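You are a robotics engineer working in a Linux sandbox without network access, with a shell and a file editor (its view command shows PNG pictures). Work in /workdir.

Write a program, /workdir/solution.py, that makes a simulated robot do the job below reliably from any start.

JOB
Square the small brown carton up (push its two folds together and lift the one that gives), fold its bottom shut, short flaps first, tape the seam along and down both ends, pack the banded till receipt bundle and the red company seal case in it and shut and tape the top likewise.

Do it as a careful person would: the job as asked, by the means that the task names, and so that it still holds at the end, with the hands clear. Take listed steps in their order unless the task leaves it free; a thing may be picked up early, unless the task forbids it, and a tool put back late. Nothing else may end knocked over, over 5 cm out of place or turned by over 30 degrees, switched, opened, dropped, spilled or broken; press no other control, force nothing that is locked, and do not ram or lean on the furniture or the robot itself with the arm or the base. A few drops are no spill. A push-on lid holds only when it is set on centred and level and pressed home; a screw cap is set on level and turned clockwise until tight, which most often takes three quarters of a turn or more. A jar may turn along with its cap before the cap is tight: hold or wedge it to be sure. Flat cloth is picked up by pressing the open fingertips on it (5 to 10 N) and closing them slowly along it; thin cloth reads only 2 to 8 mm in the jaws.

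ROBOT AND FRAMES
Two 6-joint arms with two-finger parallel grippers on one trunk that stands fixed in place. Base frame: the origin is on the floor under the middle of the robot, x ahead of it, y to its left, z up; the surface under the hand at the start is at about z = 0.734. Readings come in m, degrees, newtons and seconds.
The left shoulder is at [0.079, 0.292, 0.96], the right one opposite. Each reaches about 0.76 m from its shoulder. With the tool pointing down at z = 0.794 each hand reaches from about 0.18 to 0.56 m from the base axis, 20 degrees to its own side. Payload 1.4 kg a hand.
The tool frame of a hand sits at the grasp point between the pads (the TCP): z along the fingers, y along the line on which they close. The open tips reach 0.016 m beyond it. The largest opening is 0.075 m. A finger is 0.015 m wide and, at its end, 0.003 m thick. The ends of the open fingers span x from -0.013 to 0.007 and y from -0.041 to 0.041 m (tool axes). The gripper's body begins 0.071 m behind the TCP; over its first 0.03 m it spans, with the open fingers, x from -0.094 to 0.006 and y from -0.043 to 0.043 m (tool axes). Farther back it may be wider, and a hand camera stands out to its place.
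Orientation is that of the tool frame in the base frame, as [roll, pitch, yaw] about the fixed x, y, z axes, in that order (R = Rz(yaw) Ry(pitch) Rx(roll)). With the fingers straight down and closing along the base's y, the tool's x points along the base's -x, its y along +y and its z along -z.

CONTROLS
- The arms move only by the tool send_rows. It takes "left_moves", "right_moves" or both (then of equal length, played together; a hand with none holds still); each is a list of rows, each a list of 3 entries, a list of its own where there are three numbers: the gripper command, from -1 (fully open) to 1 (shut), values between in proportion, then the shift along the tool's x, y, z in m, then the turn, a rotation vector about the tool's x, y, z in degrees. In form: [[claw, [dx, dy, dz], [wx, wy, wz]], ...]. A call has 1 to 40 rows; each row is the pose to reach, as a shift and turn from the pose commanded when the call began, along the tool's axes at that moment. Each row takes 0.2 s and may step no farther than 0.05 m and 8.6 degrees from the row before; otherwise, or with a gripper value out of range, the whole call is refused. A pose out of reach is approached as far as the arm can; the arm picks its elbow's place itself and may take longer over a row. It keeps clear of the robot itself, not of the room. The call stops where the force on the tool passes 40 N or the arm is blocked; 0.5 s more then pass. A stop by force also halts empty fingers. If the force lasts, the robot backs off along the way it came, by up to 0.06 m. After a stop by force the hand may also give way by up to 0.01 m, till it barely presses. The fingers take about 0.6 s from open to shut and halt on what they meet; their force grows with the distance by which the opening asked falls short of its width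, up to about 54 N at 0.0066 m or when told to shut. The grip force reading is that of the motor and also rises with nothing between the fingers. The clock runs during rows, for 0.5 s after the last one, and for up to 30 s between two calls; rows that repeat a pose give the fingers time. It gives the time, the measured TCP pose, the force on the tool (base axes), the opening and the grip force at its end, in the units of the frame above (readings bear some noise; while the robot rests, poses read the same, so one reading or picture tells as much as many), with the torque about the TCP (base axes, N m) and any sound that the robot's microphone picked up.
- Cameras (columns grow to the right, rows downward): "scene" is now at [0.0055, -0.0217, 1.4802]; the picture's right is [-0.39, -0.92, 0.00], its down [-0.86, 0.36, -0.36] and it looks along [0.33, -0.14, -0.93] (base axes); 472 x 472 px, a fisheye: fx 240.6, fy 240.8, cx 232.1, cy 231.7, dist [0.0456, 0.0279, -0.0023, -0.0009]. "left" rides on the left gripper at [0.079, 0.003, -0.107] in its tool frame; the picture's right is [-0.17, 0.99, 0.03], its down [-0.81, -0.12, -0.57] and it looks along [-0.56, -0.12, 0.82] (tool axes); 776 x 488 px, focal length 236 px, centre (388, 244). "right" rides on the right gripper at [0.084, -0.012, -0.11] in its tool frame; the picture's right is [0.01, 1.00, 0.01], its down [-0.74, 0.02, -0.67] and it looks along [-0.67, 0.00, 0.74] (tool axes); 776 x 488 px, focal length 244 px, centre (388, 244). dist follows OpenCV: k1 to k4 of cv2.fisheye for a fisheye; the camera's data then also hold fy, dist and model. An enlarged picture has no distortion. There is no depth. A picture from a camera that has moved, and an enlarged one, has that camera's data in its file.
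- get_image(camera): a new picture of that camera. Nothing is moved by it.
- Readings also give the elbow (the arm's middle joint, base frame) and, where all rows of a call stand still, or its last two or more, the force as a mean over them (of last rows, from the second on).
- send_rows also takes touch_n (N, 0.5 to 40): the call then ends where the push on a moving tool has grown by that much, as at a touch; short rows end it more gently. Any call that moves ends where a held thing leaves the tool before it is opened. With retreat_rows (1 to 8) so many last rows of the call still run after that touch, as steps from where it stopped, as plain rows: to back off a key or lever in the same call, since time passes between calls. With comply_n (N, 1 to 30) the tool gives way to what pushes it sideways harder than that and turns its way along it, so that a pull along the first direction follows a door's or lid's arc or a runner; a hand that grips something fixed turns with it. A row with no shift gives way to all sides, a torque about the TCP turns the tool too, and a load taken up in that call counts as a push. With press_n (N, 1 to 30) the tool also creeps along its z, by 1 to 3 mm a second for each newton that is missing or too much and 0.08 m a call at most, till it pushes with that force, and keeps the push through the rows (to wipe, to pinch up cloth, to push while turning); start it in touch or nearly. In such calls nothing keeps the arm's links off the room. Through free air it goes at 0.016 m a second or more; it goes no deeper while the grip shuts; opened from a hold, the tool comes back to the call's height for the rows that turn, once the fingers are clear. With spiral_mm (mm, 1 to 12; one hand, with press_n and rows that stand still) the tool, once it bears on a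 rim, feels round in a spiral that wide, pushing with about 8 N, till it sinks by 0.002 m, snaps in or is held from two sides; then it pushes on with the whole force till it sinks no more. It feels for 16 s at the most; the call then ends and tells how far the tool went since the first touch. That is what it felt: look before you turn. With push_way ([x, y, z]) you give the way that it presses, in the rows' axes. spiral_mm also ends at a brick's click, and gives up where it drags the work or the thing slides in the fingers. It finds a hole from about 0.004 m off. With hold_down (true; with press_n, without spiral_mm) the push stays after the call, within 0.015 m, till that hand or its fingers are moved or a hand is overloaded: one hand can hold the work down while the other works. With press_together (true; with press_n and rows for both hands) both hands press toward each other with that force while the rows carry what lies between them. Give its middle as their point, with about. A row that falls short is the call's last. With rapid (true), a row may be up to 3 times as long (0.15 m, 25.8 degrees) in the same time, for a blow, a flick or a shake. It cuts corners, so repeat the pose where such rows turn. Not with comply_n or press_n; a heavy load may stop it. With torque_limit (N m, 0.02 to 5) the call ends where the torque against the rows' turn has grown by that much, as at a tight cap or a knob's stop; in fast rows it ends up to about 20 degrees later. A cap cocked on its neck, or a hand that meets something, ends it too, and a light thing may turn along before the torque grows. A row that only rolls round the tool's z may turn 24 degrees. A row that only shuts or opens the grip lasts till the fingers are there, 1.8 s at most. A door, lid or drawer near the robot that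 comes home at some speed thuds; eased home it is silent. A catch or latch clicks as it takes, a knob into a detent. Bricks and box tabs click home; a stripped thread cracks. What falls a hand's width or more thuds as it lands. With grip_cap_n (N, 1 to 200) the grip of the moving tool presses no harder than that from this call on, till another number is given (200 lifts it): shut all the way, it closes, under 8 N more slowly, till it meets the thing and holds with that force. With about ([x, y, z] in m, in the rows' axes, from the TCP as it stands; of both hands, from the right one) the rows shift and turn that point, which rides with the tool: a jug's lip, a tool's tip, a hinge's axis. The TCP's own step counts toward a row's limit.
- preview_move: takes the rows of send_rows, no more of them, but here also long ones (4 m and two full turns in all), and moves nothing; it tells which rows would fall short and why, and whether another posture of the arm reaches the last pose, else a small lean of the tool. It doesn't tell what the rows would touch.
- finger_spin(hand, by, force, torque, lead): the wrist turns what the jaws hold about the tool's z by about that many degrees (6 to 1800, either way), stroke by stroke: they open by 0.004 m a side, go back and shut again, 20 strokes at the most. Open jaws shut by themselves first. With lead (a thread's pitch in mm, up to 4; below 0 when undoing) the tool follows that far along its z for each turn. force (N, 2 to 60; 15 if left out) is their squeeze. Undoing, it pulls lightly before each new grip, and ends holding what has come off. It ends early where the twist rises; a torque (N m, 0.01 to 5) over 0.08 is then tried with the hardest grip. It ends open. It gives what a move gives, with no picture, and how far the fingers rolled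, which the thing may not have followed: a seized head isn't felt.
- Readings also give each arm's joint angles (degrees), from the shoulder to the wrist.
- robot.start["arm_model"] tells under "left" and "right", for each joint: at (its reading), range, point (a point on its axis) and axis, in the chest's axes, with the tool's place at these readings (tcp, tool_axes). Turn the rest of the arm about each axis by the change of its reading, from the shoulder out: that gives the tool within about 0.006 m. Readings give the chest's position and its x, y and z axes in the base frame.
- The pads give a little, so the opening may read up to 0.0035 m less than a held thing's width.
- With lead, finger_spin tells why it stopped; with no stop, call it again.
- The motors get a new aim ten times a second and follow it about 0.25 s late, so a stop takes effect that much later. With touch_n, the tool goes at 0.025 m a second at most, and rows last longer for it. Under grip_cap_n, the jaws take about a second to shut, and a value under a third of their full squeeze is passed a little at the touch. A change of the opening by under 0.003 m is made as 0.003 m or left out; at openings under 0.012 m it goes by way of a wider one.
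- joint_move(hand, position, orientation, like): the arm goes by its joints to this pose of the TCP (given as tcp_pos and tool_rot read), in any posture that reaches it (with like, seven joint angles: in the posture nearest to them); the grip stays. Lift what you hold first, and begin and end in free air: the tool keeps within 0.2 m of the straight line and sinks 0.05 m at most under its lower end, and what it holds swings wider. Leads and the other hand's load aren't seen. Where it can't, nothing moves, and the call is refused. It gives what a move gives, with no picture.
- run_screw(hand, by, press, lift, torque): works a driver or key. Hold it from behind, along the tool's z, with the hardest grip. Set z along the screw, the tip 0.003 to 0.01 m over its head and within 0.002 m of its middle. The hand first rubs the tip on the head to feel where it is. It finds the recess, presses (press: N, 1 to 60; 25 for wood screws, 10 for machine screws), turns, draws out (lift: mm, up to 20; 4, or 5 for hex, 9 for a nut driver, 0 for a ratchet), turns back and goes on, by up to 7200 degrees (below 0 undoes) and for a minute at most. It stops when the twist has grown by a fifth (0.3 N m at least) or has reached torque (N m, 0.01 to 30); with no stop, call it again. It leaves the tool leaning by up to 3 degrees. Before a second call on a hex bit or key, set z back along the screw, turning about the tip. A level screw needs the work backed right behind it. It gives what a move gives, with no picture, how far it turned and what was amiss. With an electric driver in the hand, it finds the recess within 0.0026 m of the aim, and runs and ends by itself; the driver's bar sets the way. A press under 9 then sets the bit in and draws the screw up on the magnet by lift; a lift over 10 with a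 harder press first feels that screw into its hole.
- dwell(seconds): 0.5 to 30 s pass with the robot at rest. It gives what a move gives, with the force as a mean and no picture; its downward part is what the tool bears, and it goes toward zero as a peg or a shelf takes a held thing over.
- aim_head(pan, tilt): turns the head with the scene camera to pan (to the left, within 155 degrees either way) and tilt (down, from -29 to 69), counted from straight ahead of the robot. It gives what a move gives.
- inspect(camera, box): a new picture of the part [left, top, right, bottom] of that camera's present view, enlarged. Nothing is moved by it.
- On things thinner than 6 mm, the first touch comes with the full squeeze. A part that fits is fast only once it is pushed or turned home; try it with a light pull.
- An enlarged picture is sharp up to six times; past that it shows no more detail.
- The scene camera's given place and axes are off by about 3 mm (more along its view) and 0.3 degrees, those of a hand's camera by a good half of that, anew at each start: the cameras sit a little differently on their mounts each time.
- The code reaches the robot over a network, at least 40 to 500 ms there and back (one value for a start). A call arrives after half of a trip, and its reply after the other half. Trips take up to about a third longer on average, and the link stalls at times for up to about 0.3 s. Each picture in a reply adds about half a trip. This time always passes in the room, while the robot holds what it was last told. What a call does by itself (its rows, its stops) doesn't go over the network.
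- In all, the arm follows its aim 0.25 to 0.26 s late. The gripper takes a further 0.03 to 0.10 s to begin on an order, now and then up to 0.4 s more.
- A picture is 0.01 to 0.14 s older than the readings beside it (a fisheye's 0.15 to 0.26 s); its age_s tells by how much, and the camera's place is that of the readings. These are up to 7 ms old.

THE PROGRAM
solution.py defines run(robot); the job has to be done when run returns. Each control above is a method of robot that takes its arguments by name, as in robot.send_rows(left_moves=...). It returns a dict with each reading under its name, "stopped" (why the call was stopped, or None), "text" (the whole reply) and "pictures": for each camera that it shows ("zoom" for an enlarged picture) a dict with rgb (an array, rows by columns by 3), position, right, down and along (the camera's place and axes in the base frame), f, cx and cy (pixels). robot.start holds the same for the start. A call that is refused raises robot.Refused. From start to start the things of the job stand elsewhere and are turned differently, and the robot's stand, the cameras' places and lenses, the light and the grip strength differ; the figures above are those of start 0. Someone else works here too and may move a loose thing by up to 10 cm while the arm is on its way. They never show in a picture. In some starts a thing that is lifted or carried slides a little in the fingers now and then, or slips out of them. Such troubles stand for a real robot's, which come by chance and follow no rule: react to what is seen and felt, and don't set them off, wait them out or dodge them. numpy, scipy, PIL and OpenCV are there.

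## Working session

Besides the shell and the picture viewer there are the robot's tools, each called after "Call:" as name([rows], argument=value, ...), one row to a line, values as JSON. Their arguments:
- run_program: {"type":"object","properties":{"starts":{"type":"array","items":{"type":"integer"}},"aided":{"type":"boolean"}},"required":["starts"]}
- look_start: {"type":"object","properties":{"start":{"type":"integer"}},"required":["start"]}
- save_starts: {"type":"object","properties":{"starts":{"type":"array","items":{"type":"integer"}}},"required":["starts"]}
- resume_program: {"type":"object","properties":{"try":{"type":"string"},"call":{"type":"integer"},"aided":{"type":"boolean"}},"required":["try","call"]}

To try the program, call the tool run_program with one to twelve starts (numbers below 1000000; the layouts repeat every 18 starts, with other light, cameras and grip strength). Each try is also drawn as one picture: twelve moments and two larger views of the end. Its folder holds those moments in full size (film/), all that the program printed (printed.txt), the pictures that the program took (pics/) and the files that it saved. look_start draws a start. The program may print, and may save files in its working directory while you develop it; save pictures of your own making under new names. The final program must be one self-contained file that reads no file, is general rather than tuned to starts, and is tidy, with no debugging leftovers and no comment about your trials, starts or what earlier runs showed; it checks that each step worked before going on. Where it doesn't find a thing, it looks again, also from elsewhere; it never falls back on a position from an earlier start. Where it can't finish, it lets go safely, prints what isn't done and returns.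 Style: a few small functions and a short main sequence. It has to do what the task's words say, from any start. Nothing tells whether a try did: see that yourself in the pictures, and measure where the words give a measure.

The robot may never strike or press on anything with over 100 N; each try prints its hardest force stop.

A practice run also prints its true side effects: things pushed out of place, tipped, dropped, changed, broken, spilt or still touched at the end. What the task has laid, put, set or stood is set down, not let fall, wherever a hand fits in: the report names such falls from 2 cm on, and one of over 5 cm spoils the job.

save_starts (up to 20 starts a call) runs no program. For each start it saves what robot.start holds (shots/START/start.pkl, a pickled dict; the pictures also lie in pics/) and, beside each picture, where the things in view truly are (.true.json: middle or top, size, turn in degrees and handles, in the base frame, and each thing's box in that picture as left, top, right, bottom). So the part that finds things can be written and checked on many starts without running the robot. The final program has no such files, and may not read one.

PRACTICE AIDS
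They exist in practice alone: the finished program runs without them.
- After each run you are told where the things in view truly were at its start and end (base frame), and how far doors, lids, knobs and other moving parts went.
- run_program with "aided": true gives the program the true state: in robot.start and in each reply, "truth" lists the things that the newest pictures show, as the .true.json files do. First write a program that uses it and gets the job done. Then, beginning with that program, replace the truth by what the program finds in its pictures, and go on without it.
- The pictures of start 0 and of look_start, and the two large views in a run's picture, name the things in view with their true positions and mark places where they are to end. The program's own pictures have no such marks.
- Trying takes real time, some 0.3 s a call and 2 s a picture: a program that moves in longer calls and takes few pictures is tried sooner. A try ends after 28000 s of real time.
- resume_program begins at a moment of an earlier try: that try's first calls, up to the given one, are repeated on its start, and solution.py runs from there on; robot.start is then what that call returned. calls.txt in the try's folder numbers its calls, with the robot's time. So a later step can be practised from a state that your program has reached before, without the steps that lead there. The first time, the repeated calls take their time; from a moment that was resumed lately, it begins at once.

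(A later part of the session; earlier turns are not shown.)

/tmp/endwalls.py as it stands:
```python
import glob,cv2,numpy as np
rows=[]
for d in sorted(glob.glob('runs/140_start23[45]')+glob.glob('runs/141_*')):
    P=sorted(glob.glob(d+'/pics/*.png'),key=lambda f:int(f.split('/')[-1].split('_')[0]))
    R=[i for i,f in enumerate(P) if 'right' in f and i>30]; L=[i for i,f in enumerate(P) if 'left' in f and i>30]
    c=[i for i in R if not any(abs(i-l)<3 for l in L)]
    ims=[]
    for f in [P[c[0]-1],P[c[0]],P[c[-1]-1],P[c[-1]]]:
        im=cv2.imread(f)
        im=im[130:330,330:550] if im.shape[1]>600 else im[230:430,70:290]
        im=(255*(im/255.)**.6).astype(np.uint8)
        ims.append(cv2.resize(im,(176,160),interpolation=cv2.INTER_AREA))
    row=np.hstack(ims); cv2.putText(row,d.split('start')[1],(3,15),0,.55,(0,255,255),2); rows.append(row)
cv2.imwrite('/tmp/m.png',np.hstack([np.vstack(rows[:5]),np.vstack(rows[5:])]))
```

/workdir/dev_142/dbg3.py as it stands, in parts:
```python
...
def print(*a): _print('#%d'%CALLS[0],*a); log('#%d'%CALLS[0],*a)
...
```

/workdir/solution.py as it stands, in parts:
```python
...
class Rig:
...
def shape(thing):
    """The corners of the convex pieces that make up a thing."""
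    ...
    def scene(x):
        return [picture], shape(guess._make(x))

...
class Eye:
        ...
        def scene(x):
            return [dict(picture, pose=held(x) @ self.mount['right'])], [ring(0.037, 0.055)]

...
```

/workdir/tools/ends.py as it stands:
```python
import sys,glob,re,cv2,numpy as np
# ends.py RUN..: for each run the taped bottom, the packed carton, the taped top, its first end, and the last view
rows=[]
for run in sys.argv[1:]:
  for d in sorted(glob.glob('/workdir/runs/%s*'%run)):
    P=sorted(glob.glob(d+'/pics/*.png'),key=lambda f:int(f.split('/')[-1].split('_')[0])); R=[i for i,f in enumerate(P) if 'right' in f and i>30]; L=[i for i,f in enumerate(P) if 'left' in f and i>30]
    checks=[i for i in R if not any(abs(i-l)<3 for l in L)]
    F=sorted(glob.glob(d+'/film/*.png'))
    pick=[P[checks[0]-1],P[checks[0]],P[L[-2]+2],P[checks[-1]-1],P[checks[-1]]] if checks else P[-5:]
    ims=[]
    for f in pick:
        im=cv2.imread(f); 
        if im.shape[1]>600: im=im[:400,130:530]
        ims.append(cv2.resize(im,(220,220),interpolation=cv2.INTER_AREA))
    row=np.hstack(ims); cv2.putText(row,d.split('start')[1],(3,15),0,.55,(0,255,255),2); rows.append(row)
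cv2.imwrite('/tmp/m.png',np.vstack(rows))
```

```bash
cd /workdir && md5sum solution.py runs/144_start255/solution.py && python3 tools/ends.py 144 && python3 -c "
import cv2
im=cv2.imread('/tmp/m.png'); h=im.shape[0]//2
cv2.imwrite('/tmp/m1.png',im[:h]); cv2.imwrite('/tmp/m2.png',im[h:]); print(im.shape)"; grep -H . runs/144*/printed.txt
```

```text
ee871a8aea885e84d08a8916c7f11734  solution.py
ee871a8aea885e84d08a8916c7f11734  runs/144_start255/solution.py
(2640, 1100, 3)
runs/144_start247/printed.txt:pack: the left hand does not hold what it should
runs/144_start253/printed.txt:bring_near: the left hand does not hold what it should
```

View /tmp/m1.png

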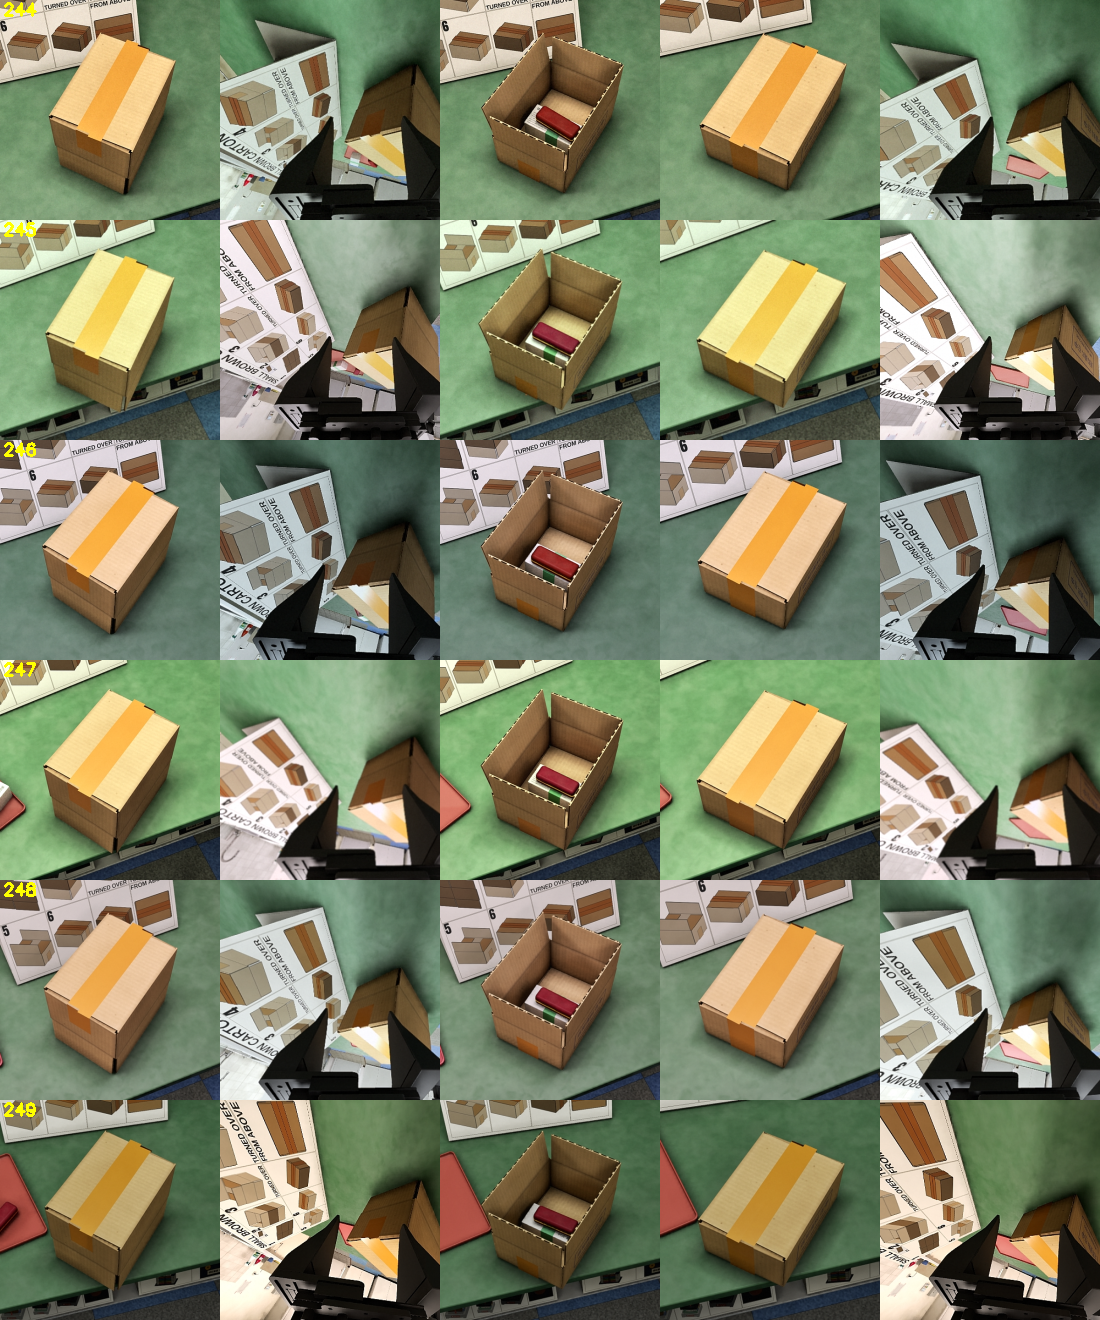

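View /tmp/m2.png

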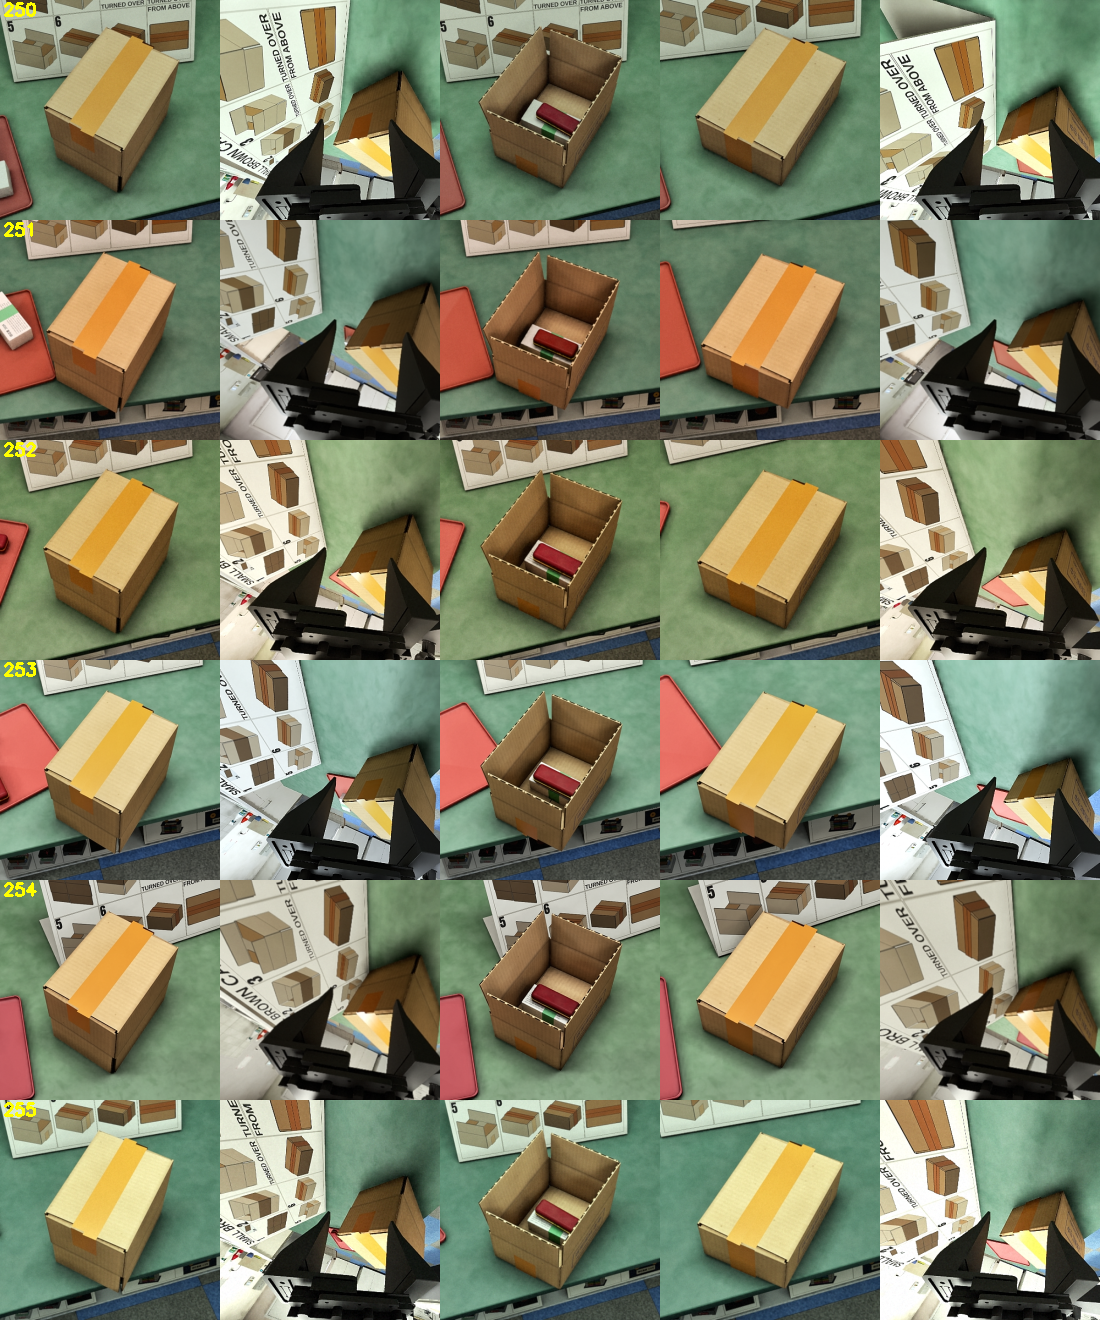

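```bash
cd /workdir && sed -e "s#glob.glob('runs/140_start23\[45\]')+glob.glob('runs/141_\*')#glob.glob('runs/144_*')#" -e 's/rows\[:5\]/rows[:6]/; s/rows\[5:\]/rows[6:]/; s#/tmp/m.png#/tmp/m1.png#' /tmp/endwalls.py > /tmp/endwalls2.py && python3 /tmp/endwalls2.py && python3 - <<'E'
import cv2,numpy as np,glob
rows=[]
for s in (247,253):
    F=sorted(f for f in glob.glob('/workdir/runs/144_start%d/pics/*scene.png'%s) if 290<int(f.split('/')[-1][:3])<440)[1:7]
    o=[]
    for f in F:
        im=cv2.resize(cv2.imread(f)[160:340,70:290],(240,196),interpolation=cv2.INTER_CUBIC); cv2.putText(im,'%d/%s'%(s,f.split('/')[-1][:3]),(3,15),0,.5,(0,255,255),1); o.append(im)
    while len(o)<6:o.append(o[0]*0)
    rows.append(np.hstack(o))
cv2.imwrite('/tmp/m2.png',np.vstack(rows))
E
for s in 247 253; do awk '$1>=275 && $1<=365' runs/144_start$s/calls.txt | awk '{printf "%s ",substr($4,1,4)}'; echo; done; grep -n -i -E "open\(|pickle|imwrite|imread|np\.load|np\.save|truth|debug|trial|TODO|sleep" solution.py; grep -c "print(" solution.py
```

```text
get_ insp dwel get_ insp insp send insp dwel get_ send send send send insp send send send send send send insp insp dwel get_ insp insp send insp dwel get_ send send send join send send join send send send insp insp dwel get_ insp insp send insp dwel get_ send send send send insp send send send send insp insp send insp send send send send send send insp send insp send send send send send send insp insp send insp send send send send send insp send insp 
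insp dwel get_ insp insp send insp dwel get_ send send send send insp send send send send send send insp insp dwel get_ insp dwel get_ send insp dwel get_ send send send join send send join send send send dwel get_ insp dwel get_ send insp send insp send dwel get_ send send send send send send send dwel get_ insp insp send insp dwel get_ send send send send insp send send send send insp insp send insp send send send send send send insp send insp send 
2
```

View /tmp/m1.png

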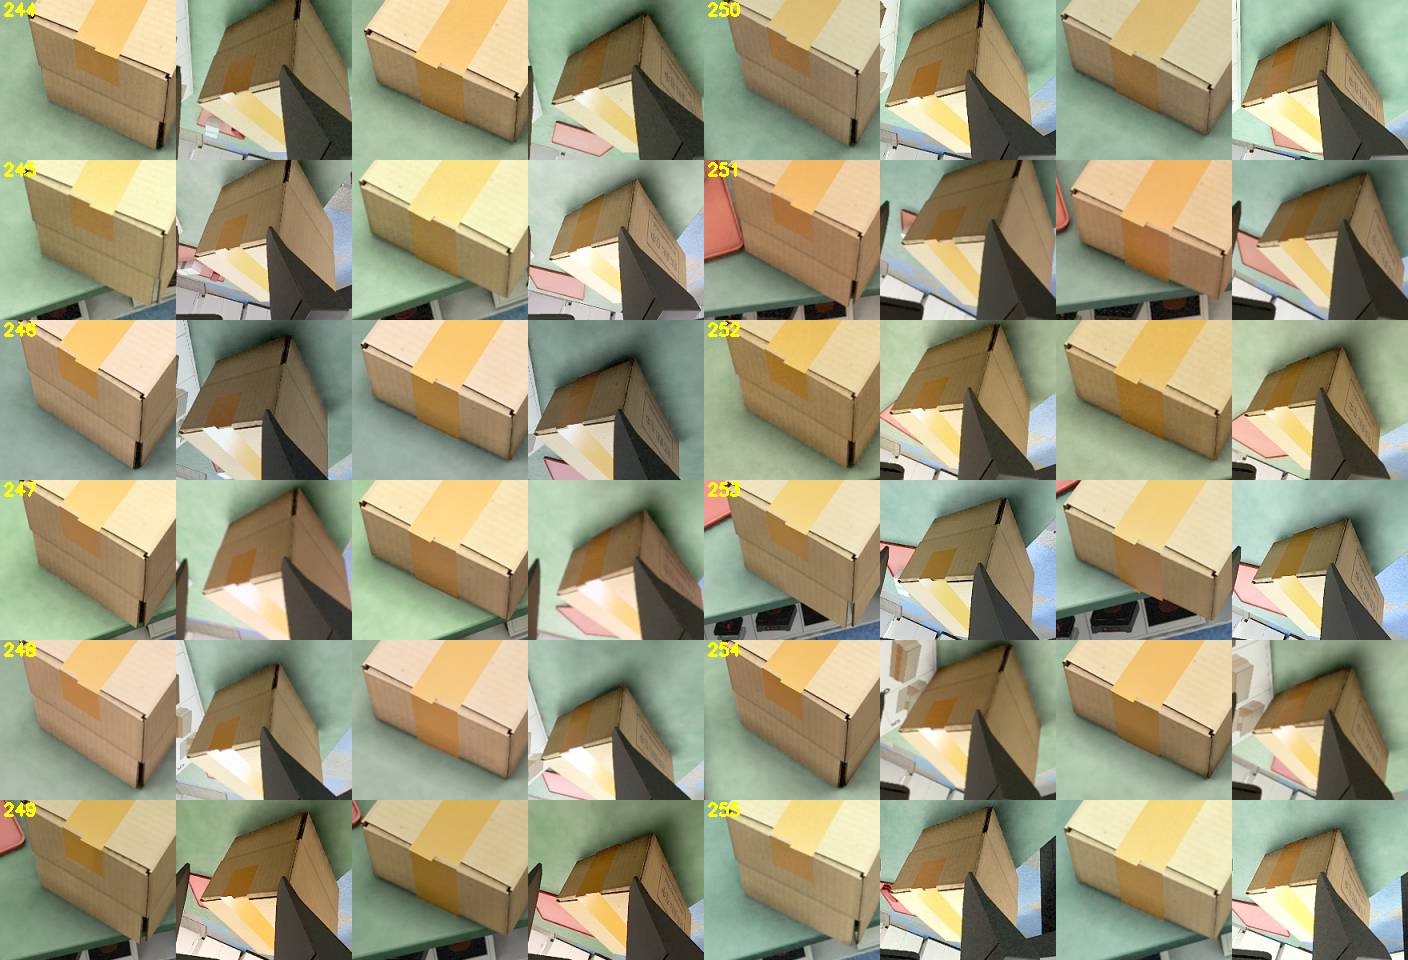

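View /tmp/m2.png

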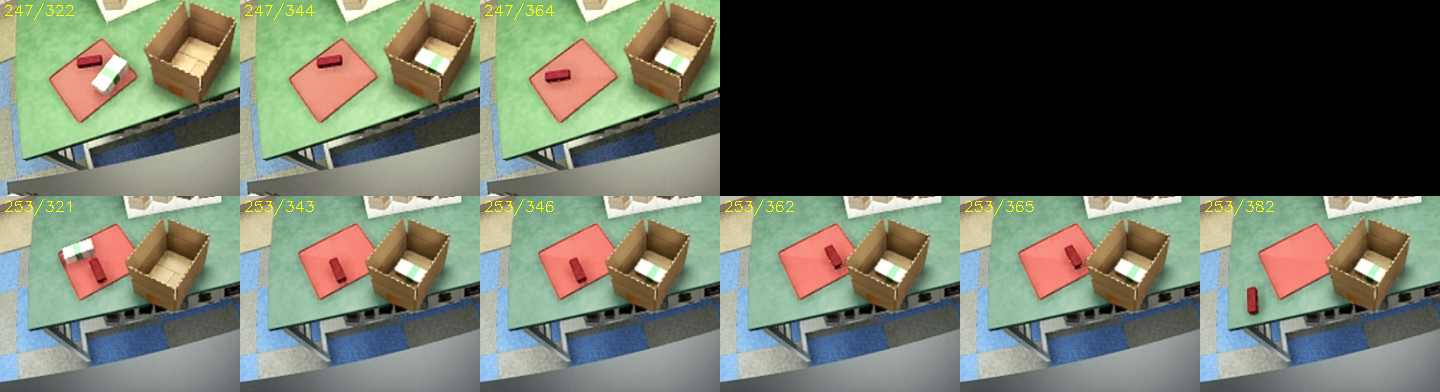

